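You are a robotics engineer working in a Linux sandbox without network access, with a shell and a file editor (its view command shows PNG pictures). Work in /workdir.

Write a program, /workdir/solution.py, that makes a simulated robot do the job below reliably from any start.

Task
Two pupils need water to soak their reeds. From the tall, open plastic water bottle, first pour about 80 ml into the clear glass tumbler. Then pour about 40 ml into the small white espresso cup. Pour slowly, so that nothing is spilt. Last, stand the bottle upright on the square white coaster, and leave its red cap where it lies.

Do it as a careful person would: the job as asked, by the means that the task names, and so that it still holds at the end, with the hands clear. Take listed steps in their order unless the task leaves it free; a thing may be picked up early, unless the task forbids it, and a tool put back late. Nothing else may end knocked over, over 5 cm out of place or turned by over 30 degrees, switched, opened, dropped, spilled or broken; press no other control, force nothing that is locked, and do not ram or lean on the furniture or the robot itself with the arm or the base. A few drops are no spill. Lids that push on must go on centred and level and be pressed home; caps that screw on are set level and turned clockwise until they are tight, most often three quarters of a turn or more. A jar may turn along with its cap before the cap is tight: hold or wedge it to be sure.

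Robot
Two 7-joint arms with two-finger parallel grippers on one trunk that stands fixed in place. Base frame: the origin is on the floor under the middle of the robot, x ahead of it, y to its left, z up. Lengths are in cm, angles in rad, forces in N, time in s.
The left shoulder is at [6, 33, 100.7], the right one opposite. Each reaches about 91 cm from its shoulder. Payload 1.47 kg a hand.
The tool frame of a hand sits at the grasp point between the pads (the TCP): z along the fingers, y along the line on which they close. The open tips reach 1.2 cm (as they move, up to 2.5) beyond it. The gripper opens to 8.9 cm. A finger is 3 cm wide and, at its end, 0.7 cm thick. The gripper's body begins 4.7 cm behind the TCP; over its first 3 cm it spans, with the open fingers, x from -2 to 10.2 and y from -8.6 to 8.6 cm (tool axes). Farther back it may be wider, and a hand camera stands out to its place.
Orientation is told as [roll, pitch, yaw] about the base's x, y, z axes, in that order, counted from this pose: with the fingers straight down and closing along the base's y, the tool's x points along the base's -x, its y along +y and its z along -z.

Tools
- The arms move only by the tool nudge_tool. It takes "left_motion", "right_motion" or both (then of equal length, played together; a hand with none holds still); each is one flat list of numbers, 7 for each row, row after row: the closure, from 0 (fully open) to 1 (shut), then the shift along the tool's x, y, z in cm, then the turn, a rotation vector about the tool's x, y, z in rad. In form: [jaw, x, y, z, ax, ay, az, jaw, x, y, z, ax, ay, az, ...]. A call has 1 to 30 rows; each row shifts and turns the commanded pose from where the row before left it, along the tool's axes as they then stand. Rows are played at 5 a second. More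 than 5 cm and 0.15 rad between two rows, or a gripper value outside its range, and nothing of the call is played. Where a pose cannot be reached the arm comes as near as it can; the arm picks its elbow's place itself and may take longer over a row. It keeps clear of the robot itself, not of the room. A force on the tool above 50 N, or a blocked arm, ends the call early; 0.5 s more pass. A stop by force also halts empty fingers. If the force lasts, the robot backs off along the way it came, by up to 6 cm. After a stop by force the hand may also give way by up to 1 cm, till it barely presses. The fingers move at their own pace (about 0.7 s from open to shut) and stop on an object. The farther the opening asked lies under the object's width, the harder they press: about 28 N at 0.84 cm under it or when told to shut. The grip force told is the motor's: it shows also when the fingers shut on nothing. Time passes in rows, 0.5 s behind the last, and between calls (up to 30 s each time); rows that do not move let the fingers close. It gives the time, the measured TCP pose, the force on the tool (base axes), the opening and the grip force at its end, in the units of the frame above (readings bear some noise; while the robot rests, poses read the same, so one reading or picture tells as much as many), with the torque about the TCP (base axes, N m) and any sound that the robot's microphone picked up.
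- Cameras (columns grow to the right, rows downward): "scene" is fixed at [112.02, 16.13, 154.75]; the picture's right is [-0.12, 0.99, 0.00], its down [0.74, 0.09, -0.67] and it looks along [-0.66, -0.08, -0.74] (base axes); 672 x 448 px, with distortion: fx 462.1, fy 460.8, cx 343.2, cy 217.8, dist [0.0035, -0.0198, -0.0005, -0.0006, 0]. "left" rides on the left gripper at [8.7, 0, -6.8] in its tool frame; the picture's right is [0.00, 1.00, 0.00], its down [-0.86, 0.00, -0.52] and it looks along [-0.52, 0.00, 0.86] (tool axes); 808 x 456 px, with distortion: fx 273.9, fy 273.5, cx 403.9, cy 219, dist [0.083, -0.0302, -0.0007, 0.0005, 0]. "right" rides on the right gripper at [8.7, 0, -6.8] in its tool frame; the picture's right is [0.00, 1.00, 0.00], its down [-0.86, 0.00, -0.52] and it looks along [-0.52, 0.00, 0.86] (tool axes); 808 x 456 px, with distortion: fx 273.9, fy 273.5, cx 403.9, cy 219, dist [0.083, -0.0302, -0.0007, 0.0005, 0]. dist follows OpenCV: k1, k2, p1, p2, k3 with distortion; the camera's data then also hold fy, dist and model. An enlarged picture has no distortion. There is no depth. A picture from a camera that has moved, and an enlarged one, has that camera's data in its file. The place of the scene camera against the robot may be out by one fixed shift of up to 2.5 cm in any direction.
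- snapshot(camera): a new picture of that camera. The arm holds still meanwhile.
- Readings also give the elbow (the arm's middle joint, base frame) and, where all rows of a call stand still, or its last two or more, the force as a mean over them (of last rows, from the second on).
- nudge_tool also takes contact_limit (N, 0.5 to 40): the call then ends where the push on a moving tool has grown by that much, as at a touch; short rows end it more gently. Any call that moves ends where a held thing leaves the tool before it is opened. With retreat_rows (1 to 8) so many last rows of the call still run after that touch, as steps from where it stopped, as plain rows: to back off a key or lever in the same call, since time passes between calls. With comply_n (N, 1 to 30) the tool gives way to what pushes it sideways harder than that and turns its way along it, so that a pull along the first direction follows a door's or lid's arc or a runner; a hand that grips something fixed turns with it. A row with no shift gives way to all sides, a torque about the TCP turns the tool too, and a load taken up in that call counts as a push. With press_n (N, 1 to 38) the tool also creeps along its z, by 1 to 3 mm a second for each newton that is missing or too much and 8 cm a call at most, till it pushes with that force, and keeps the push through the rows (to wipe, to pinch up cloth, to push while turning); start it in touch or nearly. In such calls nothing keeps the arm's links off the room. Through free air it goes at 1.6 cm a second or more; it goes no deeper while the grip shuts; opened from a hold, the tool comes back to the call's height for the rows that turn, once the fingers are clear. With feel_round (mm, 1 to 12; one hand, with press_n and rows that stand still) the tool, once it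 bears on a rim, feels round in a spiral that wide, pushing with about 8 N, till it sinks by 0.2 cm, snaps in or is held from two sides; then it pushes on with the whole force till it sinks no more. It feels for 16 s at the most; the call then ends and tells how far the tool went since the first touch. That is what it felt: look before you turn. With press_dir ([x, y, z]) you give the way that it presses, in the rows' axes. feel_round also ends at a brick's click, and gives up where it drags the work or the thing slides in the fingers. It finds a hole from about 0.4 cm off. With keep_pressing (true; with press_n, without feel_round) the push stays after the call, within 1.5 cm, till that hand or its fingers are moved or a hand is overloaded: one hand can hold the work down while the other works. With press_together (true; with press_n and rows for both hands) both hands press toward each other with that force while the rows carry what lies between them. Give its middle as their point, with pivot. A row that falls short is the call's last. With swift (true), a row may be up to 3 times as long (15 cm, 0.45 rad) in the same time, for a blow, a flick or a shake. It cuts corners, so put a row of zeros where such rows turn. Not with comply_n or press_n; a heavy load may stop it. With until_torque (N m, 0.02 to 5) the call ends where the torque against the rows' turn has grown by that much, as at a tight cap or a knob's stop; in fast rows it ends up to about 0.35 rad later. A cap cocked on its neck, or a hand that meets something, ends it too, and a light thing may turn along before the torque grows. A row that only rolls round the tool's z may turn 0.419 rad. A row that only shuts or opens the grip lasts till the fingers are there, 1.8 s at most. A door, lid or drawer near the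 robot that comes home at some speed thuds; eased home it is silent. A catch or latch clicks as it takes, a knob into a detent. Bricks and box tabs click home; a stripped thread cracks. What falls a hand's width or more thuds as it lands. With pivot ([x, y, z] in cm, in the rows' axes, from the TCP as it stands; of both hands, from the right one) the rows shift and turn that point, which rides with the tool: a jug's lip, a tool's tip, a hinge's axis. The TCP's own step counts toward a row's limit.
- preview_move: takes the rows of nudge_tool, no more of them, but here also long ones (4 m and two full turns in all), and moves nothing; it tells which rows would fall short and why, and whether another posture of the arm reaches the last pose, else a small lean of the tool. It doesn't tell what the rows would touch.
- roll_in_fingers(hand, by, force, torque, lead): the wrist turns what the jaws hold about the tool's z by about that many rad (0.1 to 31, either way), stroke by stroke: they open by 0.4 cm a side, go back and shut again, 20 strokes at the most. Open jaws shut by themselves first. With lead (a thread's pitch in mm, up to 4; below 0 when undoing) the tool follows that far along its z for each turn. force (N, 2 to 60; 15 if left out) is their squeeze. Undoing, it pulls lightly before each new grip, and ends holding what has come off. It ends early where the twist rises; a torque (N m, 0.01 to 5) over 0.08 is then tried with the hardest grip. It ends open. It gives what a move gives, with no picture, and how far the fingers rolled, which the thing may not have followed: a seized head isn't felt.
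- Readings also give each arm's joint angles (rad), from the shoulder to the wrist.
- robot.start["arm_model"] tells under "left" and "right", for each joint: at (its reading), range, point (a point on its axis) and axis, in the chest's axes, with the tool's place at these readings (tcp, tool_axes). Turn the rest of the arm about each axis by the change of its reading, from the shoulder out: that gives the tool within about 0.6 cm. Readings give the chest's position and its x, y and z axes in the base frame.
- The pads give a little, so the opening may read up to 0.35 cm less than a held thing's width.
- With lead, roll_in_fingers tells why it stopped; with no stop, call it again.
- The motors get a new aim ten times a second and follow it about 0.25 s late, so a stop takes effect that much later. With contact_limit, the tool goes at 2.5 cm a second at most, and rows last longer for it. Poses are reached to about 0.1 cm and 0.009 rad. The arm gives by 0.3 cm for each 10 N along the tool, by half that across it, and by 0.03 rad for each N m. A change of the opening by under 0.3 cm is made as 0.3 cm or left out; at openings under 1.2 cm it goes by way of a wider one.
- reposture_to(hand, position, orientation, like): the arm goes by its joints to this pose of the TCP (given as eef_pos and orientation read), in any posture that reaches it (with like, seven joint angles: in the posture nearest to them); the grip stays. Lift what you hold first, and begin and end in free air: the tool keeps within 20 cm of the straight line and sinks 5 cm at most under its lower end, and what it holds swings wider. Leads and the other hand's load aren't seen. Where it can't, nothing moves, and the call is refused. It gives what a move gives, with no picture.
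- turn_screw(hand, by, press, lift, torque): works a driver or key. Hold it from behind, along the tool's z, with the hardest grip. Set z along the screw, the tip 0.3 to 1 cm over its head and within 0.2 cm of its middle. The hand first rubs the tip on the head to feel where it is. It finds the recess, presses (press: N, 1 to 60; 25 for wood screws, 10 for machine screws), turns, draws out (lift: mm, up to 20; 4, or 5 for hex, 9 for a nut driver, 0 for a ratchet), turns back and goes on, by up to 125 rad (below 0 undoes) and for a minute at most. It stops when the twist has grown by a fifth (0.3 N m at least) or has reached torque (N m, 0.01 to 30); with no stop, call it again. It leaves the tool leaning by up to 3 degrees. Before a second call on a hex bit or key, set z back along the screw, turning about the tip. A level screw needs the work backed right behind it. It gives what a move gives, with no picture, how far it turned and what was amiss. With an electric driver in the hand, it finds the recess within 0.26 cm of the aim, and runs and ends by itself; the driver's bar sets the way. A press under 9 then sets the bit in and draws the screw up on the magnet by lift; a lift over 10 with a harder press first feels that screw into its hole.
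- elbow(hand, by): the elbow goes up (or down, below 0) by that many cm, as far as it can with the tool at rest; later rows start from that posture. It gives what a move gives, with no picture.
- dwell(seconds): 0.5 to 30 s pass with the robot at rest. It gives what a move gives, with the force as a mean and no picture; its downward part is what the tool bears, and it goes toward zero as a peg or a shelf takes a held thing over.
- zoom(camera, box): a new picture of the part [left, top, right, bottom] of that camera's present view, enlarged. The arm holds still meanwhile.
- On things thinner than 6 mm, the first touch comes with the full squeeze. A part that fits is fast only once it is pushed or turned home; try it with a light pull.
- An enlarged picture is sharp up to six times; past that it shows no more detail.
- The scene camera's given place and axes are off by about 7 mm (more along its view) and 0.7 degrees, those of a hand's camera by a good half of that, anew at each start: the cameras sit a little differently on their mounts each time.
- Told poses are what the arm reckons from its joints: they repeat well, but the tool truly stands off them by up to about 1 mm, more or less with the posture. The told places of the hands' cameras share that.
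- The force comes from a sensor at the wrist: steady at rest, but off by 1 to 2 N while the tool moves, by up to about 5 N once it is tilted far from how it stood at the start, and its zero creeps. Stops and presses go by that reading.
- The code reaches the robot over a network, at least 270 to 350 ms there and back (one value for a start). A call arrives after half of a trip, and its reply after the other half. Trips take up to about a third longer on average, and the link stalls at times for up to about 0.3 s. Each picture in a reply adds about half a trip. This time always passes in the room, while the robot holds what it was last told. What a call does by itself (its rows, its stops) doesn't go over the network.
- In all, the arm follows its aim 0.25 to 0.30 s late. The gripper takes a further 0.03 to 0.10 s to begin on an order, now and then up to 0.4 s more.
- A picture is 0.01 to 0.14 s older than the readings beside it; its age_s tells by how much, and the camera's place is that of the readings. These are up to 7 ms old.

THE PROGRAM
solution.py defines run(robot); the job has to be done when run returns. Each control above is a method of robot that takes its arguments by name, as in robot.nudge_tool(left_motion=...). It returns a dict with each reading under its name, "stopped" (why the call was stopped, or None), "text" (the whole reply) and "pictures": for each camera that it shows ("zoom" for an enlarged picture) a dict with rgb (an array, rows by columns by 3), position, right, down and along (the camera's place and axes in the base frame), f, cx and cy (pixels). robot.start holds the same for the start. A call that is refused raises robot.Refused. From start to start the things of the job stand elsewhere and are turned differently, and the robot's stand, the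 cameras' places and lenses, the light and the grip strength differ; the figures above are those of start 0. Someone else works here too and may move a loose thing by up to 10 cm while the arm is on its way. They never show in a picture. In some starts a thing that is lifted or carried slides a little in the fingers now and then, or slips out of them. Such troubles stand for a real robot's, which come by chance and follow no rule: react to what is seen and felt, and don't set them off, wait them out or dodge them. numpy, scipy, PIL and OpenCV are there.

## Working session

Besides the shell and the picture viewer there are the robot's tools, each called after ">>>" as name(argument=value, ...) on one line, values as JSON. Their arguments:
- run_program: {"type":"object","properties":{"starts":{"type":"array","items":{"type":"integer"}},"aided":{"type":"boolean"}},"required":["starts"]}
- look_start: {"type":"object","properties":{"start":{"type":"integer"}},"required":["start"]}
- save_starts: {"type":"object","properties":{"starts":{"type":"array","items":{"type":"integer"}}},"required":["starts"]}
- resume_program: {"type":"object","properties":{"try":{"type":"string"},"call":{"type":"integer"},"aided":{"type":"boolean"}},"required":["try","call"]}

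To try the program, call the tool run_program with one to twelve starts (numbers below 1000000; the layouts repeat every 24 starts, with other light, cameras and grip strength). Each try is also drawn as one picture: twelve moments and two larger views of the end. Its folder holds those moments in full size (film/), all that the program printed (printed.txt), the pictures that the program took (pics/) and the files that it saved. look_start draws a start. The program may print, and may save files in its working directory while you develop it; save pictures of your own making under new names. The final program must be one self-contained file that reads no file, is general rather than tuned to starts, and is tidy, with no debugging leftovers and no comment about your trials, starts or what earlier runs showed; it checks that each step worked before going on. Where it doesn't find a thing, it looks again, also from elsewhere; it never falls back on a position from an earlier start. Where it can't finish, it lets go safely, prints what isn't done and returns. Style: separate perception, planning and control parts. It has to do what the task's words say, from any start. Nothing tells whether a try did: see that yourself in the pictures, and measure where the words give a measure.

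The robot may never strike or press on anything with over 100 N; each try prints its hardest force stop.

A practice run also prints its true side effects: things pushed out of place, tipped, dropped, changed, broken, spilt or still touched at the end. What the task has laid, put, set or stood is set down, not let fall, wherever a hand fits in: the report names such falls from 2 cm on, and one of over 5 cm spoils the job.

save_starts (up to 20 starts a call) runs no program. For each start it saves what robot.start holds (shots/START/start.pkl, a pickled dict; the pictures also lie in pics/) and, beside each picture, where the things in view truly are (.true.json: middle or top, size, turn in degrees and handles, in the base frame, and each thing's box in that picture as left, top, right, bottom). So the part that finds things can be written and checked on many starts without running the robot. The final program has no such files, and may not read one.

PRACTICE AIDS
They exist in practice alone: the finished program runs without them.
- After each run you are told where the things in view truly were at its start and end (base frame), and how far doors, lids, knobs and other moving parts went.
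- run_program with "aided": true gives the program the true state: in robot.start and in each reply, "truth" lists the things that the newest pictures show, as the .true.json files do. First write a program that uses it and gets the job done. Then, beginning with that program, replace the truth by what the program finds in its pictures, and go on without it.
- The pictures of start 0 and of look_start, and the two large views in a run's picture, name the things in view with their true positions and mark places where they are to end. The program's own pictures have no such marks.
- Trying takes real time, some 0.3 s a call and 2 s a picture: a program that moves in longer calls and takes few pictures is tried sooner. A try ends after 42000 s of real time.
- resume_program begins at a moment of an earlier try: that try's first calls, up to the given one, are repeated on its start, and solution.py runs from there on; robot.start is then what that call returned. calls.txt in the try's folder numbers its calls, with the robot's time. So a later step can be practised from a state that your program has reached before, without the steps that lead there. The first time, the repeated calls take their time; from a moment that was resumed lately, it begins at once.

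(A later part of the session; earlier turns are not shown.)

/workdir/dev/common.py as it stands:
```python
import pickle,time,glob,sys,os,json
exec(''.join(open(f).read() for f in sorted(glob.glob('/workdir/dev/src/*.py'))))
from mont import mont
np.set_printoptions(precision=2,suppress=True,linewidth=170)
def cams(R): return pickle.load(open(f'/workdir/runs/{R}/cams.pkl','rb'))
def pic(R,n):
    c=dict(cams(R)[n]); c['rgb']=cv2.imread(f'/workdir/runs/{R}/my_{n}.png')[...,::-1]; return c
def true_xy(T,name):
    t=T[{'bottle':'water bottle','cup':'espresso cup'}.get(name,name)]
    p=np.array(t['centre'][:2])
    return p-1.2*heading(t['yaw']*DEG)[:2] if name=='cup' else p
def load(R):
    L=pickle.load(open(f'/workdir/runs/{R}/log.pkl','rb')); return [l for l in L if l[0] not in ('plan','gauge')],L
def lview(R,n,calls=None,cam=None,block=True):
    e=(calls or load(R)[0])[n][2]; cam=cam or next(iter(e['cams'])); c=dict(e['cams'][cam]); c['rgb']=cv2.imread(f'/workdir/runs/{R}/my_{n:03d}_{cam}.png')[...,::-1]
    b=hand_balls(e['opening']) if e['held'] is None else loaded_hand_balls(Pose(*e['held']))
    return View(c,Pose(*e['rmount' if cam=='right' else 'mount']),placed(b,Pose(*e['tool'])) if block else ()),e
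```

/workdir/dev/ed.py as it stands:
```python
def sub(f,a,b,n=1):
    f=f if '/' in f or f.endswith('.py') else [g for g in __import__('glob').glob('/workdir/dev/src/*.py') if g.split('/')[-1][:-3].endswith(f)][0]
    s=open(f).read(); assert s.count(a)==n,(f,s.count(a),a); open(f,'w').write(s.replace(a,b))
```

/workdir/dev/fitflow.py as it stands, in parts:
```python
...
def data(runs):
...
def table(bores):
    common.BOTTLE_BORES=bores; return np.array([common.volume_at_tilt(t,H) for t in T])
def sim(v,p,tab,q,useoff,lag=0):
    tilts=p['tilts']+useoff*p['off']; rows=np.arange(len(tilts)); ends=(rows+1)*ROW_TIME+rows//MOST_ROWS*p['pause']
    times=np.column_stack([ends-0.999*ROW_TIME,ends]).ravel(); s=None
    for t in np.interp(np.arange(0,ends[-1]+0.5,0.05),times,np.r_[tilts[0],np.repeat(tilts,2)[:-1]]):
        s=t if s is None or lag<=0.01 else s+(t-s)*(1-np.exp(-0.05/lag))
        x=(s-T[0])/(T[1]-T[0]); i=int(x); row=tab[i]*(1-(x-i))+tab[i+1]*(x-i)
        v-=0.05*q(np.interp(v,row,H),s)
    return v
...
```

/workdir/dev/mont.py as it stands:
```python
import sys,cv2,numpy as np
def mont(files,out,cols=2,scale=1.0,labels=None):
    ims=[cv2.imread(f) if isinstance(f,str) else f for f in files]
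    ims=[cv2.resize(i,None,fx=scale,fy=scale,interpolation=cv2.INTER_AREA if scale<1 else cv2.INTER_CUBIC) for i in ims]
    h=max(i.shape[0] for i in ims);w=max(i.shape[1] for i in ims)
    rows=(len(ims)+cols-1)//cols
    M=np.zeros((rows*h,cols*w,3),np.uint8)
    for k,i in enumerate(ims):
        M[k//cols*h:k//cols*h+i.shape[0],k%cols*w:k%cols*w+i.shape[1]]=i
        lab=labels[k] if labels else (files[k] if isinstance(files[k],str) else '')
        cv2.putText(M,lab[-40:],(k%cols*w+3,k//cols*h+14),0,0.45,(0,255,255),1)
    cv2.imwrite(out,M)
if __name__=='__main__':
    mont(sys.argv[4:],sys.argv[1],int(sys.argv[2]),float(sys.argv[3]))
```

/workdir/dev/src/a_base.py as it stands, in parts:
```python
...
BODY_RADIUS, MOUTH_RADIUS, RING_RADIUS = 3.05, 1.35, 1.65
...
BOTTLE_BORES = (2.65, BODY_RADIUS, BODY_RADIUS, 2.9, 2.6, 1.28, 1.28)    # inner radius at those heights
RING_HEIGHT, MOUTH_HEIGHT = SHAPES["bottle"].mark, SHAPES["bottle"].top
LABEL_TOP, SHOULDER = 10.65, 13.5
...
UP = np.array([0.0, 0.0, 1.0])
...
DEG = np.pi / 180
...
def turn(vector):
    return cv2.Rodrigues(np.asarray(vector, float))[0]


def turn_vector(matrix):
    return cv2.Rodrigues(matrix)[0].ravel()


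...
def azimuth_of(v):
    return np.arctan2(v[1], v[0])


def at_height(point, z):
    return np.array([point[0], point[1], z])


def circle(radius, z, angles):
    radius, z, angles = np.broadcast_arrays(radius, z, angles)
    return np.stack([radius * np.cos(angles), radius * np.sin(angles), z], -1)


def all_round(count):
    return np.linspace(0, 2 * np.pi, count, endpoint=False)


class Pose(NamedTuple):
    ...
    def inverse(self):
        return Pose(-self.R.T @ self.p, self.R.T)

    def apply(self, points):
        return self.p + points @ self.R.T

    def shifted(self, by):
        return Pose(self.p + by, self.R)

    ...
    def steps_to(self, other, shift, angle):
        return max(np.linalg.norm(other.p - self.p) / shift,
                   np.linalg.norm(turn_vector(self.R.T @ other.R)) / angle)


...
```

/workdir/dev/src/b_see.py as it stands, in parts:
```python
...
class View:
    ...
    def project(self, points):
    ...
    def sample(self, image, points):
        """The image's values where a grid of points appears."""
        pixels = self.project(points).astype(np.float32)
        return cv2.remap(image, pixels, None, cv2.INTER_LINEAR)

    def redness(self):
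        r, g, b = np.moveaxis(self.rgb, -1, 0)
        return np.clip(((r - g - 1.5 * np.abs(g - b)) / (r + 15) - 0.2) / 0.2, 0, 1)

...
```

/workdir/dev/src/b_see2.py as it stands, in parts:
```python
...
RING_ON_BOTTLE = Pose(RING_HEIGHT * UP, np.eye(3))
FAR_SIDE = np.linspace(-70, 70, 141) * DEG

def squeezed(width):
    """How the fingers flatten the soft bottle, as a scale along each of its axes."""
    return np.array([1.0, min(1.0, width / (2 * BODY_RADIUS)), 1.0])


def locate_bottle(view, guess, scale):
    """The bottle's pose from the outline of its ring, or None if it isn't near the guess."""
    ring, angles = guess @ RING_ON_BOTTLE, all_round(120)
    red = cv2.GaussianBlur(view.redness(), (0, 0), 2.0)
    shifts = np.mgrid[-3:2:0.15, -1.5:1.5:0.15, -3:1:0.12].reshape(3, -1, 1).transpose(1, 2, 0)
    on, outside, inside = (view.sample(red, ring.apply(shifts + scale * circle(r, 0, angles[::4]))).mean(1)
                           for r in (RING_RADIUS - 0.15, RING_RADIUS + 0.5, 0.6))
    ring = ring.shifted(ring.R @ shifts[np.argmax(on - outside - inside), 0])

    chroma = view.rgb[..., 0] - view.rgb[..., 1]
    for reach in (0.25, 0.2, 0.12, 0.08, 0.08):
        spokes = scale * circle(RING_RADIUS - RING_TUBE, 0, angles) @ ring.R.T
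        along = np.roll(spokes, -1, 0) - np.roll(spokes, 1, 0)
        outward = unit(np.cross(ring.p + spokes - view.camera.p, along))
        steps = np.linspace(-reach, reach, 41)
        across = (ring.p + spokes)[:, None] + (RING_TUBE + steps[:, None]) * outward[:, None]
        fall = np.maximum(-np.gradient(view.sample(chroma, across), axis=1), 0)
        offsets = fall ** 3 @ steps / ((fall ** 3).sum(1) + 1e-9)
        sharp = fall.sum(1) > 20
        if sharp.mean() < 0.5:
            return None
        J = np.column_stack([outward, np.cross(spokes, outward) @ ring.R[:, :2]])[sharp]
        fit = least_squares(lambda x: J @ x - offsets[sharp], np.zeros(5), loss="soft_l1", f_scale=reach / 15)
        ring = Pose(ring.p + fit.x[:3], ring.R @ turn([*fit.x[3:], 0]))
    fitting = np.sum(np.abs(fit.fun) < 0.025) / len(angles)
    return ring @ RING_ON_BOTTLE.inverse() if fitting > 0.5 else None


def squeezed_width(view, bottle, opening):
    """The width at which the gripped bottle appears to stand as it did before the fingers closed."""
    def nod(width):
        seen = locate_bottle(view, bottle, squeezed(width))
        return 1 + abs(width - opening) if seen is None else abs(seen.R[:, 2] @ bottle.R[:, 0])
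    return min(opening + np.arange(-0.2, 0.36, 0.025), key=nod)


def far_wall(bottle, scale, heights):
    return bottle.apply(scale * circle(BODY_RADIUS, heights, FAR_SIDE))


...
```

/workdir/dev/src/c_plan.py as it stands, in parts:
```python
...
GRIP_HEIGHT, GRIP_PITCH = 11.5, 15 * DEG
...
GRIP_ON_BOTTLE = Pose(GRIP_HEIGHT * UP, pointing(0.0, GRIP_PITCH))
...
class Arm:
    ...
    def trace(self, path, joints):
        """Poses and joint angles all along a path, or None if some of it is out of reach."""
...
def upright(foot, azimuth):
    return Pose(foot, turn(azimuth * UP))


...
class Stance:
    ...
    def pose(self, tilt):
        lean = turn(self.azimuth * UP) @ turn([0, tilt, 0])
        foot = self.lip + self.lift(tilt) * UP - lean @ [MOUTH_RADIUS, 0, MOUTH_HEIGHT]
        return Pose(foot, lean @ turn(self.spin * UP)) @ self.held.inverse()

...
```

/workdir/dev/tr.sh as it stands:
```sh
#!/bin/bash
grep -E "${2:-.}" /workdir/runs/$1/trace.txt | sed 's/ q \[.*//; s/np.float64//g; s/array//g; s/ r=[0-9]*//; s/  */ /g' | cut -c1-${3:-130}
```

View /workdir/runs/010_start11/film.png

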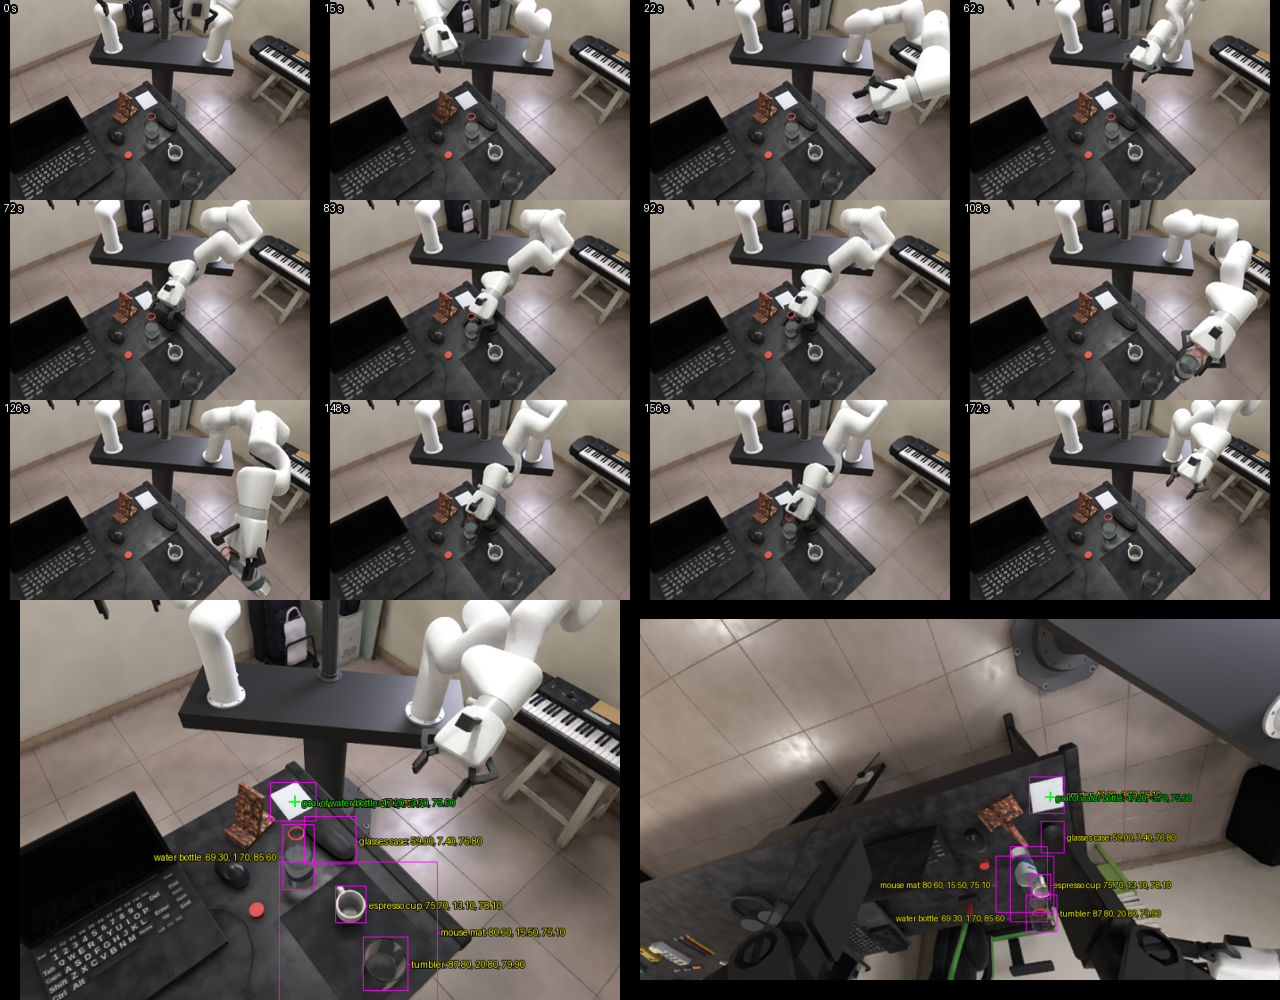

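```bash
cd /workdir/dev; cat > t20.py <<'E'
from common import *
ims=[];lab=[]
R='010_start11'; calls,L=load(R)
for n in (47,49,54):
    v,e=lview(R,n,calls); tool=Pose(*e['tool']); b=tool@Pose(*calls[n+1][2]['held']); sc=squeezed(5.6)
    im=v.rgb.astype(np.uint8)[...,::-1].copy()
    for p in np.vstack([v.project(far_wall(b,sc,LABEL_TOP)[::10]),v.project(b.apply(sc*circle(RING_RADIUS,RING_HEIGHT,all_round(30))))]): cv2.circle(im,tuple(np.int32(p.round())),2,(0,255,0),-1)
    ims.append(im); lab.append(f'{R} {n}')
    print(n,(tool@GRIP_ON_BOTTLE.inverse()).inverse().apply(np.array(e['true']['water bottle']['centre']))-10.65*UP,e['true']['water bottle']['tilt'],np.arccos(b.R[2,2])/DEG)
mont(ims,'m1.png',3,0.7,lab)
E
python t20.py; ./tr.sh 010_start10 "hold|GAUGE|STOP" 100 | awk '{k=$4 $5 $6; print}' | cut -c1-100 | sed -n '1,40p' | cut -d' ' -f1,3-
```

```text
47 [ 0.45  0.06 -0.28] 56 59.78802945791273
49 [ 0.55  0.02 -0.39] 63 69.09699428396448
54 [ 0.51  0.   -0.42] 7 3.722646456034529
#36 hold [ 0.21 0.2 -0.06] [ 0.03 0.21 -0.13] 5.52 14.4 err [ 0.32 0.15 -0.46]
#38 hold [ 0.15 0.21 -0.09] [-0.14 0.16 -0.13] 5.56 13.9 err [ 0.29 0.12 -0.45]
#41 hold [ 0.21 0.22 -0.05] [-0.07 0.19 -0.13] 5.56 13.8 err [ 0.3 0.12 -0.41]
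#42 GAUGE 239.39492624765495
#45 hold [ 0.04 0.18 -0.15] [-0.19 -0.09 -0.13] 5.52 13.3 err [ 0.15 0.53 -0.18]
#47 hold [-0.07 0.23 -0.19] [-0.24 -0.8 -0.14] 5.47 12.0 err [ 0.13 0.46 -0.13]
#49 hold [-0.04 0.2 -0.19] [-0.28 -0.83 -0.14] 5.47 12.1 err [ 0.02 0.43 -0.08]
#53 hold [-0.05 0.21 -0.19] [-0.3 -0.84 -0.14] 5.47 12.4 err [ 0.05 0.51 -0.19]
#55 hold [ 0.01 0.18 -0.21] [-0.08 -1.01 -0.14] 5.45 12.1 err [ 0.16 0.41 -0.56]
#58 hold [-0. 0.19 -0.16] [-0.2 -0.89 -0.14] 5.45 12.0 err [ 0.11 0.41 -0.49]
#59 GAUGE 159.87437533528578
#61 hold [-0.02 0.18 -0.17] [-0.21 -0.9 -0.14] 5.47 12.5 err [ 0.15 0.43 -0.19]
#63 hold [-0.04 0.18 -0.17] [-0.24 -0.91 -0.14] 5.47 12.1 err [ 0.02 0.47 -0.16]
#65 hold [-0.04 0.24 -0.17] [-0.24 -0.83 -0.14] 5.47 12.3 err [ 0.04 0.51 -0.06]
#69 hold [-0.02 0.22 -0.25] [-0.16 -3.83 -0.14] 5.47 11.9 err [ 0.1 0.53 -0.2 ]
#71 hold [-0.04 0.22 -0.26] [-0.17 -3.77 -0.14] 5.47 11.7 err [ 0.05 0.45 -0.46]
#74 hold [-0.02 0.23 -0.29] [-0.16 -3.89 -0.14] 5.47 11.9 err [ 0.06 0.37 -0.54]
#75 GAUGE 128.44428418849088
#77 hold [-0.07 0.25 -0.27] [-0.15 -3.84 -0.14] 5.47 12.2 err [ 0.07 0.53 -0.15]
#79 hold [-0.05 0.2 -0.38] [-0.09 -8.02 -0.16] 5.47 12.4 err [ 0.07 0.52 -0.11]
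#81 hold [-0.11 0.17 -0.45] [-0.39 -8.03 -0.18] 5.47 12.1 err [0.02 0.46 0. ]
#84 hold [-0.06 0.22 -0.44] [-0.08 -7.94 -0.16] 5.47 11.6 err [ 0.04 0.53 -0.13]
#86 hold [-0.08 0.26 -0.48] [ -0.06 -10.58 -0.17] 5.47 12.0 err [ 0.12 0.38 -0.46]
#88 hold [-0.19 0.28 -0.77] [ 0.42 -10.88 -0.12] 5.47 12.1 err [ 0.33 0.31 -0.43]
#91 STOPPED stopped in row 22 (left hand): the force on the tool changed by as much as was a
#121 hold [ 0.11 0.23 -0.06] [-0.02 -0.11 0.04] 5.45 13.8 err [ 0.32 0.17 -0.53]
#123 hold [ 0.12 0.22 -0.23] [-0.02 -1.88 0.03] 5.45 12.5 err [ 0.31 0.15 -0.52]
#126 hold [ 0.11 0.19 -0.18] [ 0. -1.96 0.03] 5.45 12.9 err [ 0.33 0.12 -0.46]
#127 GAUGE 120.91036182297049
#130 hold [ 0.11 0.19 -0.18] [-0.05 -1.82 0.03] 5.45 12.4 err [ 0.33 0.22 -0.43]
#133 hold [-0. 0.26 -0.76] [ 0.15 -3.26 0.02] 5.45 12.8 err [ 0.34 0.15 -0.46]
#136 STOPPED stopped in row 23 (left hand): the force on the tool changed by as much as was 
```

View /workdir/dev/m1.png

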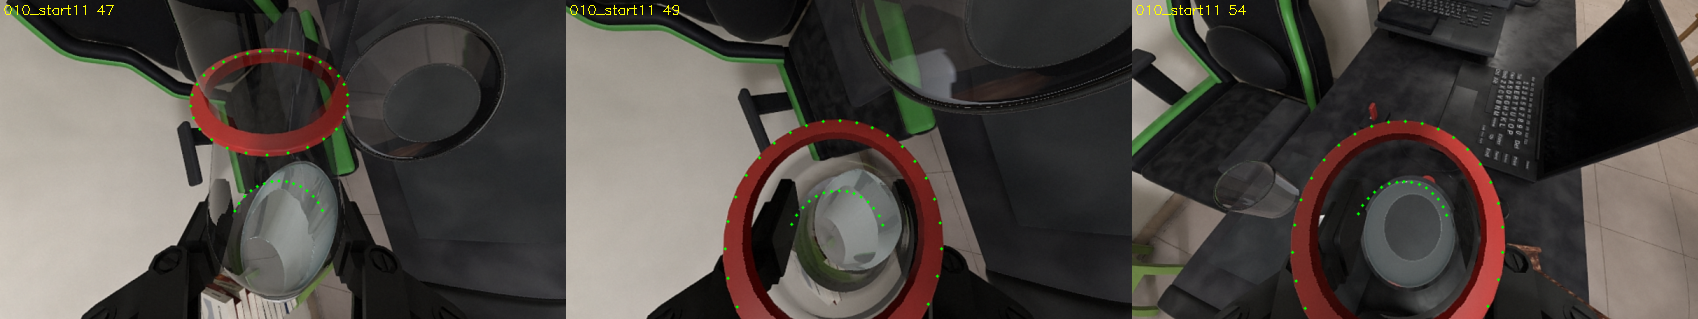

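```bash
cd /workdir/dev; cat > t23.py <<'E'
from fitflow import *
k=(3.05/3)**2
D=data([(R,k) for R in ('008_start4','009_start6','009_start1')]+[(os.path.basename(R),1) for R in sorted(glob.glob('/workdir/runs/01*')) if os.path.exists(R+'/log.pkl')])
tab=table(BOTTLE_BORES); X=[];Y=[]
for R,v,P,got in D:
    p=P[0]; q=lambda h,t:23.5*h**3
    m0=v-sim(v,p,tab,q,0); pp=dict(p,off=0.1*DEG); sens=(v-sim(v,pp,tab,q,1)-m0)/0.1
    r=turn_vector((GRIP_ON_BOTTLE@p['held']).R)/DEG; b=p['tool']@p['held']
    t=lambda d:np.arccos((b.R@turn(np.array(d)*DEG))[2,2])/DEG
    dx,dy=t([0,0,0])-t([-r[0],0,0]),t([0,0,0])-t([0,-r[1],0])
    da=np.arccos((p['tool']@p['held_after']).R[2,2])/DEG-t([0,0,0])
    print('%-8s V %3.0f want %4.1f got %4.1f model %4.1f | miss %5.2f deg | arm %5.2f rx %5.2f ry %5.2f after %5.2f pause %.1f'%(R[4:],v,p['a'],got,m0,(got-m0)/sens,p['off']/DEG,dx,dy,da,p['pause']))
    if abs(dy)<0.7 and abs(da)<0.5 and p['a']>20: X.append([1,p['off']/DEG,dx,dy,da,(v-200)/100]); Y.append((got-m0)/sens)
X,Y=np.array(X),np.array(Y); c=np.linalg.lstsq(X,Y,rcond=None)[0]; print(c,Y.std(),(Y-X@c).std())
E
python t23.py
```

```text
start4   V 236 want 80.0 got 75.7 model 74.1 | miss  0.08 deg | arm -0.01 rx  0.08 ry -0.01 after  0.03 pause 0.8
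start4   V 161 want 40.0 got 36.0 model 35.3 | miss  0.04 deg | arm  0.01 rx  0.12 ry -1.68 after -0.07 pause 0.9
start6   V 214 want 80.0 got 75.5 model 78.3 | miss -0.13 deg | arm -0.16 rx -0.04 ry -0.03 after  0.03 pause 0.9
start6   V 138 want 40.0 got 34.9 model 37.9 | miss -0.19 deg | arm -0.13 rx -0.09 ry -0.06 after  0.01 pause 0.8
start6   V 103 want  6.3 got  4.9 model  4.6 | miss  0.07 deg | arm -0.14 rx -0.01 ry -0.12 after -0.00 pause 0.9
start1   V 223 want 80.0 got 74.0 model 78.4 | miss -0.21 deg | arm -0.08 rx  0.11 ry  0.14 after -0.04 pause 0.9
start1   V 149 want  8.4 got 10.3 model  6.8 | miss  0.63 deg | arm  0.08 rx -0.18 ry -1.66 after  0.06 pause 0.9
start1   V 138 want 40.0 got 39.2 model 37.9 | miss  0.08 deg | arm  0.05 rx -0.41 ry -1.72 after  0.32 pause 0.9
start0   V 282 want 80.0 got 83.4 model 79.9 | miss  0.16 deg | arm  0.05 rx -0.29 ry  0.02 after  0.12 pause 0.9
start0   V 199 want 40.0 got 39.4 model 39.8 | miss -0.03 deg | arm  0.09 rx -0.07 ry -0.03 after  0.01 pause 0.9
start10  V 239 want 80.0 got 79.5 model 80.5 | miss -0.04 deg | arm -0.13 rx -0.25 ry -0.39 after -0.02 pause 1.1
start10  V 160 want 40.0 got 31.4 model 39.8 | miss -0.50 deg | arm -0.00 rx -0.18 ry -0.53 after -1.87 pause 0.9
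start10  V 128 want  8.6 got  7.5 model  8.5 | miss -0.15 deg | arm -0.07 rx -0.30 ry -5.22 after  0.30 pause 0.9
start7   V 290 want 80.0 got 80.3 model 79.9 | miss  0.02 deg | arm  0.06 rx  0.17 ry  0.06 after  0.00 pause 0.9
start7   V 210 want 40.0 got 40.2 model 39.9 | miss  0.02 deg | arm  0.13 rx  0.11 ry  0.03 after -0.05 pause 0.9
start8   V 282 want 80.0 got 86.0 model 79.9 | miss  0.28 deg | arm -0.03 rx -0.14 ry  0.16 after -0.18 pause 0.9
start8   V 196 want 40.0 got 41.2 model 39.9 | miss  0.07 deg | arm -0.27 rx -0.20 ry  0.08 after  0.08 pause 1.0
start9   V 271 want 80.0 got 85.5 model 79.9 | miss  0.26 deg | arm -0.04 rx -0.28 ry  0.01 after -0.00 pause 0.9
start9   V 186 want 40.0 got 36.3 model 39.8 | miss -0.20 deg | arm  0.03 rx -0.14 ry  0.17 after -0.39 pause 0.9
[-0.07  0.22 -0.45  0.28  0.34  0.21] 0.15758059771842456 0.08813623660034152
```

```bash
cd /workdir/dev; python - <<'E'
from ed import sub
s=open('src/b_see2.py').read(); a=s.index('def locate_bottle'); b=s.index('    chroma = view.rgb')
s=s[:a]+'''def likeliest_pose(view, poses, scale):
    """The bottle's pose whose ring lies best on the red in the view, or None if none does."""
    red = cv2.GaussianBlur(view.redness(), (0, 0), 2.0)
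    radii = RING_RADIUS + np.array([[-0.15], [0.3], [-0.8]])
    probes = scale * circle(radii, RING_HEIGHT, all_round(36)).reshape(-1, 3)
    found = view.sample(red, np.array([pose.apply(probes) for pose in poses]))
    scores = found.reshape(len(poses), 3, -1).mean(-1) @ [1, -1, -1]
    return poses[scores.argmax()] if scores.max() > 0.2 else None


def fit_ring(view, guess, scale):
    """The bottle's pose from the outline of its ring, or None if that isn't near the guess."""
    ring, angles = guess @ RING_ON_BOTTLE, all_round(120)
'''+s[b:]
s=s.replace('''def squeezed_width(''','''def locate_standing_bottle(view, guess):
    scale, shifts = np.ones(3), np.mgrid[-2:2:0.15, -1.5:1.5:0.15, -1:1:0.15].reshape(3, -1).T
    rough = likeliest_pose(view, [guess.shifted(guess.R @ shift) for shift in shifts], scale)
    return None if rough is None else fit_ring(view, rough, scale)


def locate_held_bottle(view, gripped, pivot, scale):
    """The pose of a bottle that may since have slid along its axis and turned about the pads, or None.

    Far turned, it shows its ring from the front, and the outline no longer tells its slant.
    """
    turns = [turn(angle * gripped.R[:, 1]) for angle in np.arange(-38, 15, 0.5) * DEG]
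    poses = [Pose(pivot + R @ (gripped.p - pivot - slide * gripped.R[:, 2]), R @ gripped.R)
             for R in turns for slide in np.arange(-0.6, 3.5, 0.07)]
    rough = likeliest_pose(view, poses, scale)
    if rough is None or gripped.steps_to(rough, np.inf, FAR_TURNED) > 1:
        return rough
    return fit_ring(view, rough, scale)


def squeezed_width(''').replace('seen = locate_bottle(view, bottle, squeezed(width))','seen = fit_ring(view, bottle, squeezed(width))')
s=s.replace('FAR_SIDE = np','FAR_TURNED = 9 * DEG\nFAR_SIDE = np')
open('src/b_see2.py','w').write(s)
E
cat > t24.py <<'E'
from common import *
def rel(h): r=GRIP_ON_BOTTLE@h; return r.apply(GRIP_HEIGHT*UP)-GRIP_HEIGHT*UP,turn_vector(r.R)/DEG
worst=0;cnt=0;t0=time.time()
for R in sys.argv[1:]:
  calls,L=load(R)
  for n,c in enumerate(calls):
    if c[0]!='snapshot' or 'left' not in c[2]['cams']: continue
    w=c[2]['where']
    if w[-2:]==['approach','look'] and c[2]['tool'][0][2]<103:
        v,e=lview(R,n,calls); tool=Pose(*e['tool']); az=azimuth_of(tool.R[:,2]); st=upright(at_height(true_xy(e['true'],'bottle')+[0.7,-0.6],75.3),az)
        seen=locate_standing_bottle(v,st)
        if seen is None: print(R,n,'standing NONE'); continue
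        trim=seen.inverse()@upright((seen@RING_ON_BOTTLE).p-RING_HEIGHT*UP,az)
    elif w[-2:]==['take_bottle','look']:
        v,e=lview(R,n,calls); tool=Pose(*e['tool']); g=Pose(*e['held'])@trim.inverse(); wd=squeezed_width(v,tool@g,e['opening']); sc=squeezed(wd); print(R,n,'width %.3f'%wd)
    elif 'check_hold' in w:
        v,e=lview(R,n,calls); tool=Pose(*e['tool']); b=locate_held_bottle(v,tool@g,tool.p,sc); cnt+=1
        if b is None: print(R,n,'NONE'); continue
        b=b@trim; old=tool@Pose(*calls[n+1][2]['held']); T=e['true']['water bottle']; d=old.steps_to(b,1,DEG)
        if d>0.6: print(R,n,'ry %.1f (old %.1f)'%(rel(tool.inverse()@b)[1][1],rel(tool.inverse()@old)[1][1]),'err',b.apply(10.65*UP)-T['centre'],'tilt %.1f old %.1f true %d'%(np.arccos(b.R[2,2])/DEG,np.arccos(old.R[2,2])/DEG,T['tilt']))
print(cnt,time.time()-t0)
E
python t24.py 009_start5 010_start11 010_start10 008_start4 010_start7 009_start1 2>&1 | tail -70
```

```text
Traceback (most recent call last):
  File "/workdir/dev/t24.py", line 17, in <module>
    v,e=lview(R,n,calls); tool=Pose(*e['tool']); b=locate_held_bottle(v,tool@g,tool.p,sc); cnt+=1
                                                                             ^
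NameError: name 'g' is not defined
```

```bash
cd /workdir/dev; python - <<'E'
from common import *
calls,L=load('009_start5')
for n in (28,34,36): print(calls[n][0],calls[n][2]['where'])
E
sed -i "s/w=c\[2\]\['where'\]/w=[x for x in c[2]['where'] if x!='__init__']/" t24.py
```

```text
snapshot ['do', 'take_bottle', 'approach', 'look', 'look']
snapshot ['do', 'take_bottle', 'look', 'look']
snapshot ['do', 'take_bottle', 'check_hold', 'look', 'look']
```

```bash
cd /workdir/dev; sed -i "s/w\[-2:\]==/w[-3:-1]==/g" t24.py; python t24.py 009_start5 010_start11 010_start10 008_start4 010_start7 009_start1 2>&1 | tail -70
```

```text
009_start5 34 width 5.560
009_start5 56 ry -15.5 (old -10.6) err [ 0.07 -0.15  0.25] tilt 15.4 old 10.5 true 13
009_start5 59 ry -16.0 (old -10.7) err [ 0.12 -0.19  0.16] tilt 5.3 old 0.3 true 3
009_start5 62 ry -15.5 (old -10.6) err [ 0.03 -0.22  0.16] tilt 5.1 old 0.2 true 3
009_start5 64 ry -15.5 (old -10.6) err [ 0.03 -0.22  0.16] tilt 5.1 old 0.2 true 3
009_start5 66 ry -17.5 (old -10.9) err [ 0.24 -0.31  0.06] tilt 6.8 old 0.1 true 4
009_start5 97 width 5.605
009_start5 106 ry -9.3 (old -6.8) err [ 0.22 -0.33 -0.14] tilt 61.7 old 63.7 true 64
009_start5 114 ry -13.8 (old -11.2) err [ 0.28 -0.32  0.19] tilt 7.1 old 4.5 true 4
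009_start5 117 ry -12.8 (old -11.2) err [ 0.35 -0.21  0.03] tilt 1.4 old 0.2 true 1
009_start5 119 ry -12.8 (old -11.3) err [ 0.35 -0.21 -0.04] tilt 1.4 old 0.1 true 1
009_start5 122 ry -13.8 (old -11.2) err [ 0.38 -0.31  0.03] tilt 2.5 old 0.1 true 1
009_start5 125 ry -13.3 (old -11.2) err [ 0.37 -0.2  -0.02] tilt 2.1 old 0.2 true 1
009_start5 128 ry -13.3 (old -11.2) err [ 0.37 -0.07  0.01] tilt 2.0 old 0.3 true 1
009_start5 130 ry -20.8 (old -14.4) err [ 0.53 -0.82 -0.11] tilt 9.5 old 3.1 true 3
009_start5 161 width 5.605
010_start11 34 width 5.600
010_start11 49 ry -22.7 (old -15.7) err [ 0.01 -0.06  0.02] tilt 63.3 old 69.1 true 63
010_start11 54 ry -22.7 (old -19.5) err [0.06 0.   0.15] tilt 7.1 old 3.7 true 7
010_start10 34 width 5.535
010_start10 81 ry -10.3 (old -8.0) err [ 0.11  0.36 -0.32] tilt 79.0 old 80.1 true 80
010_start10 84 ry -10.3 (old -7.9) err [ 0.04  0.29 -0.39] tilt 62.8 old 64.3 true 64
010_start10 86 ry -12.8 (old -10.6) err [ 0.12 -0.01 -0.32] tilt 4.8 old 2.6 true 3
010_start10 88 ry -14.3 (old -10.9) err [ 0.03 -0.17 -0.31] tilt 4.0 old 0.6 true 1
010_start10 119 width 5.575
008_start4 34 width 5.560
008_start4 67 width 5.595
008_start4 115 ry -14.6 (old -12.7) err [ 0.26 -0.15 -0.08] tilt 56.8 old 57.8 true 58
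008_start4 117 ry -14.1 (old -12.7) err [ 0.19 -0.09 -0.15] tilt 79.1 old 79.8 true 80
008_start4 121 ry -14.6 (old -12.9) err [ 0.33 -0.12 -0.01] tilt 63.0 old 63.8 true 64
008_start4 123 ry -14.6 (old -12.5) err [ 0.26 -0.1  -0.07] tilt 62.8 old 64.1 true 64
008_start4 125 ry -14.1 (old -12.9) err [ 0.21 -0.1  -0.08] tilt 79.3 old 79.9 true 80
008_start4 129 ry -14.6 (old -12.9) err [ 0.23 -0.07 -0.13] tilt 63.2 old 64.1 true 65
008_start4 131 ry -14.6 (old -12.7) err [ 0.25 -0.05 -0.16] tilt 63.2 old 64.4 true 65
008_start4 133 ry -14.1 (old -12.9) err [ 0.18 -0.08 -0.11] tilt 79.3 old 79.8 true 80
008_start4 137 ry -14.1 (old -13.0) err [ 0.21 -0.12 -0.13] tilt 63.5 old 64.0 true 64
008_start4 139 ry -14.6 (old -12.7) err [ 0.21 -0.09 -0.08] tilt 63.1 old 64.2 true 64
008_start4 141 ry -15.1 (old -12.9) err [ 0.32  0.05 -0.17] tilt 78.5 old 79.8 true 80
008_start4 146 ry -17.6 (old -15.7) err [ 0.22 -0.28  0.07] tilt 4.7 old 2.8 true 2
010_start7 34 width 5.575
009_start1 34 width 5.610
146 24.27675151824951
```

```bash
cd /workdir/dev; cat > t25.py <<'E'
from fitflow import *
k=(3.05/3)**2
D=data([(R,k) for R in ('008_start4','009_start6','009_start1','009_start5')]+[(os.path.basename(R),1) for R in sorted(glob.glob('/workdir/runs/01*')) if os.path.exists(R+'/log.pkl')])
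def slipped(p): return p['held'].steps_to(p['held_after'],0.5,1.5*DEG)>1
D=[d for d in D if not any(slipped(p) for p in d[2]) and len(d[2][0]['tilts'])>3]
tab=table(BOTTLE_BORES); print(np.array([d[1] for d in D]).round(0)); print(np.array([d[3] for d in D]).round(0))
models={'W':([23],lambda x:lambda h,t:x[0]*h**3),
 'W,L':([23,.7],lambda x:lambda h,t:x[0]*max(h+x[1]*np.cos(t),0)**3*(h>0)),
 'W,L,p':([23,.7,3],lambda x:lambda h,t:x[0]*max(h+x[1]*np.cos(t),0)**x[2]*(h>0))}
for u in (0,1):
  for nm,(x0,f) in models.items():
    def res(x):
        out=[]
        for R,v,P,got in D:
            w=v
            for p in P: w=sim(w,p,tab,f(x),u)
            out.append(got-(v-w))
        return np.array(out)
    r=least_squares(res,x0,diff_step=1e-3); print(u,nm,r.x.round(2).tolist(),'rms %.2f'%np.sqrt(np.mean(r.fun**2)),r.fun.round(0).astype(int))
E
python t25.py; cat > drops.py <<'E'
from common import *
ims=[];lab=[]
for R in sys.argv[1:]:
    calls,L=load(R)
    for l in open(f'/workdir/runs/{R}/trace.txt'):
        if 'DROPS' in l and 'tumbler' in l:
            n=int(l.split()[0][1:]); v,e=lview(R,n,calls); ims.append(v.rgb.astype(np.uint8)[:,100:-100,::-1].copy()); lab.append(f'{R} {n}')
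mont(ims,'m1.png',3,1,lab)
E
python drops.py 010_start{7,8,9,10,0}
```

```text
[236. 161. 214. 138. 103. 223. 149. 138. 226. 134. 282. 199. 239. 128. 290. 210. 282. 196. 271. 186.]
[76. 36. 76. 35.  5. 74. 10. 39. 92. 37. 83. 39. 80.  8. 80. 40. 86. 41. 85. 36.]
0 W [24.25] rms 2.98 [ 1  0 -4 -4  0 -5  3  1 -1  6  3 -1 -2 -1  0  0  5  1  5 -4]
0 W,L [24.58, 0.42] rms 2.81 [ 1  1 -3 -2  1 -5  4  2 -1  7  1 -1 -2 -1 -2  0  4  1  4 -4]
0 W,L,p [24.0, 0.42, 2.92] rms 2.81 [ 1  1 -3 -2  1 -5  4  2 -1  7  1 -1 -2 -1 -2  0  4  1  4 -4]
1 W [24.52] rms 3.06 [ 1  0  0 -2  1 -4  3  0 -5  3  1 -3  1 -1 -2 -3  5  5  5 -5]
1 W,L [24.82, 0.38] rms 2.92 [ 1  1  0  0  1 -3  3  1 -4  5  0 -3  1  0 -4 -3  4  5  4 -4]
1 W,L,p [28.56, 0.37, 3.46] rms 2.89 [ 0  0  0 -1  1 -3  3  1 -3  5  0 -3  1  0 -4 -3  4  5  4 -5]
```

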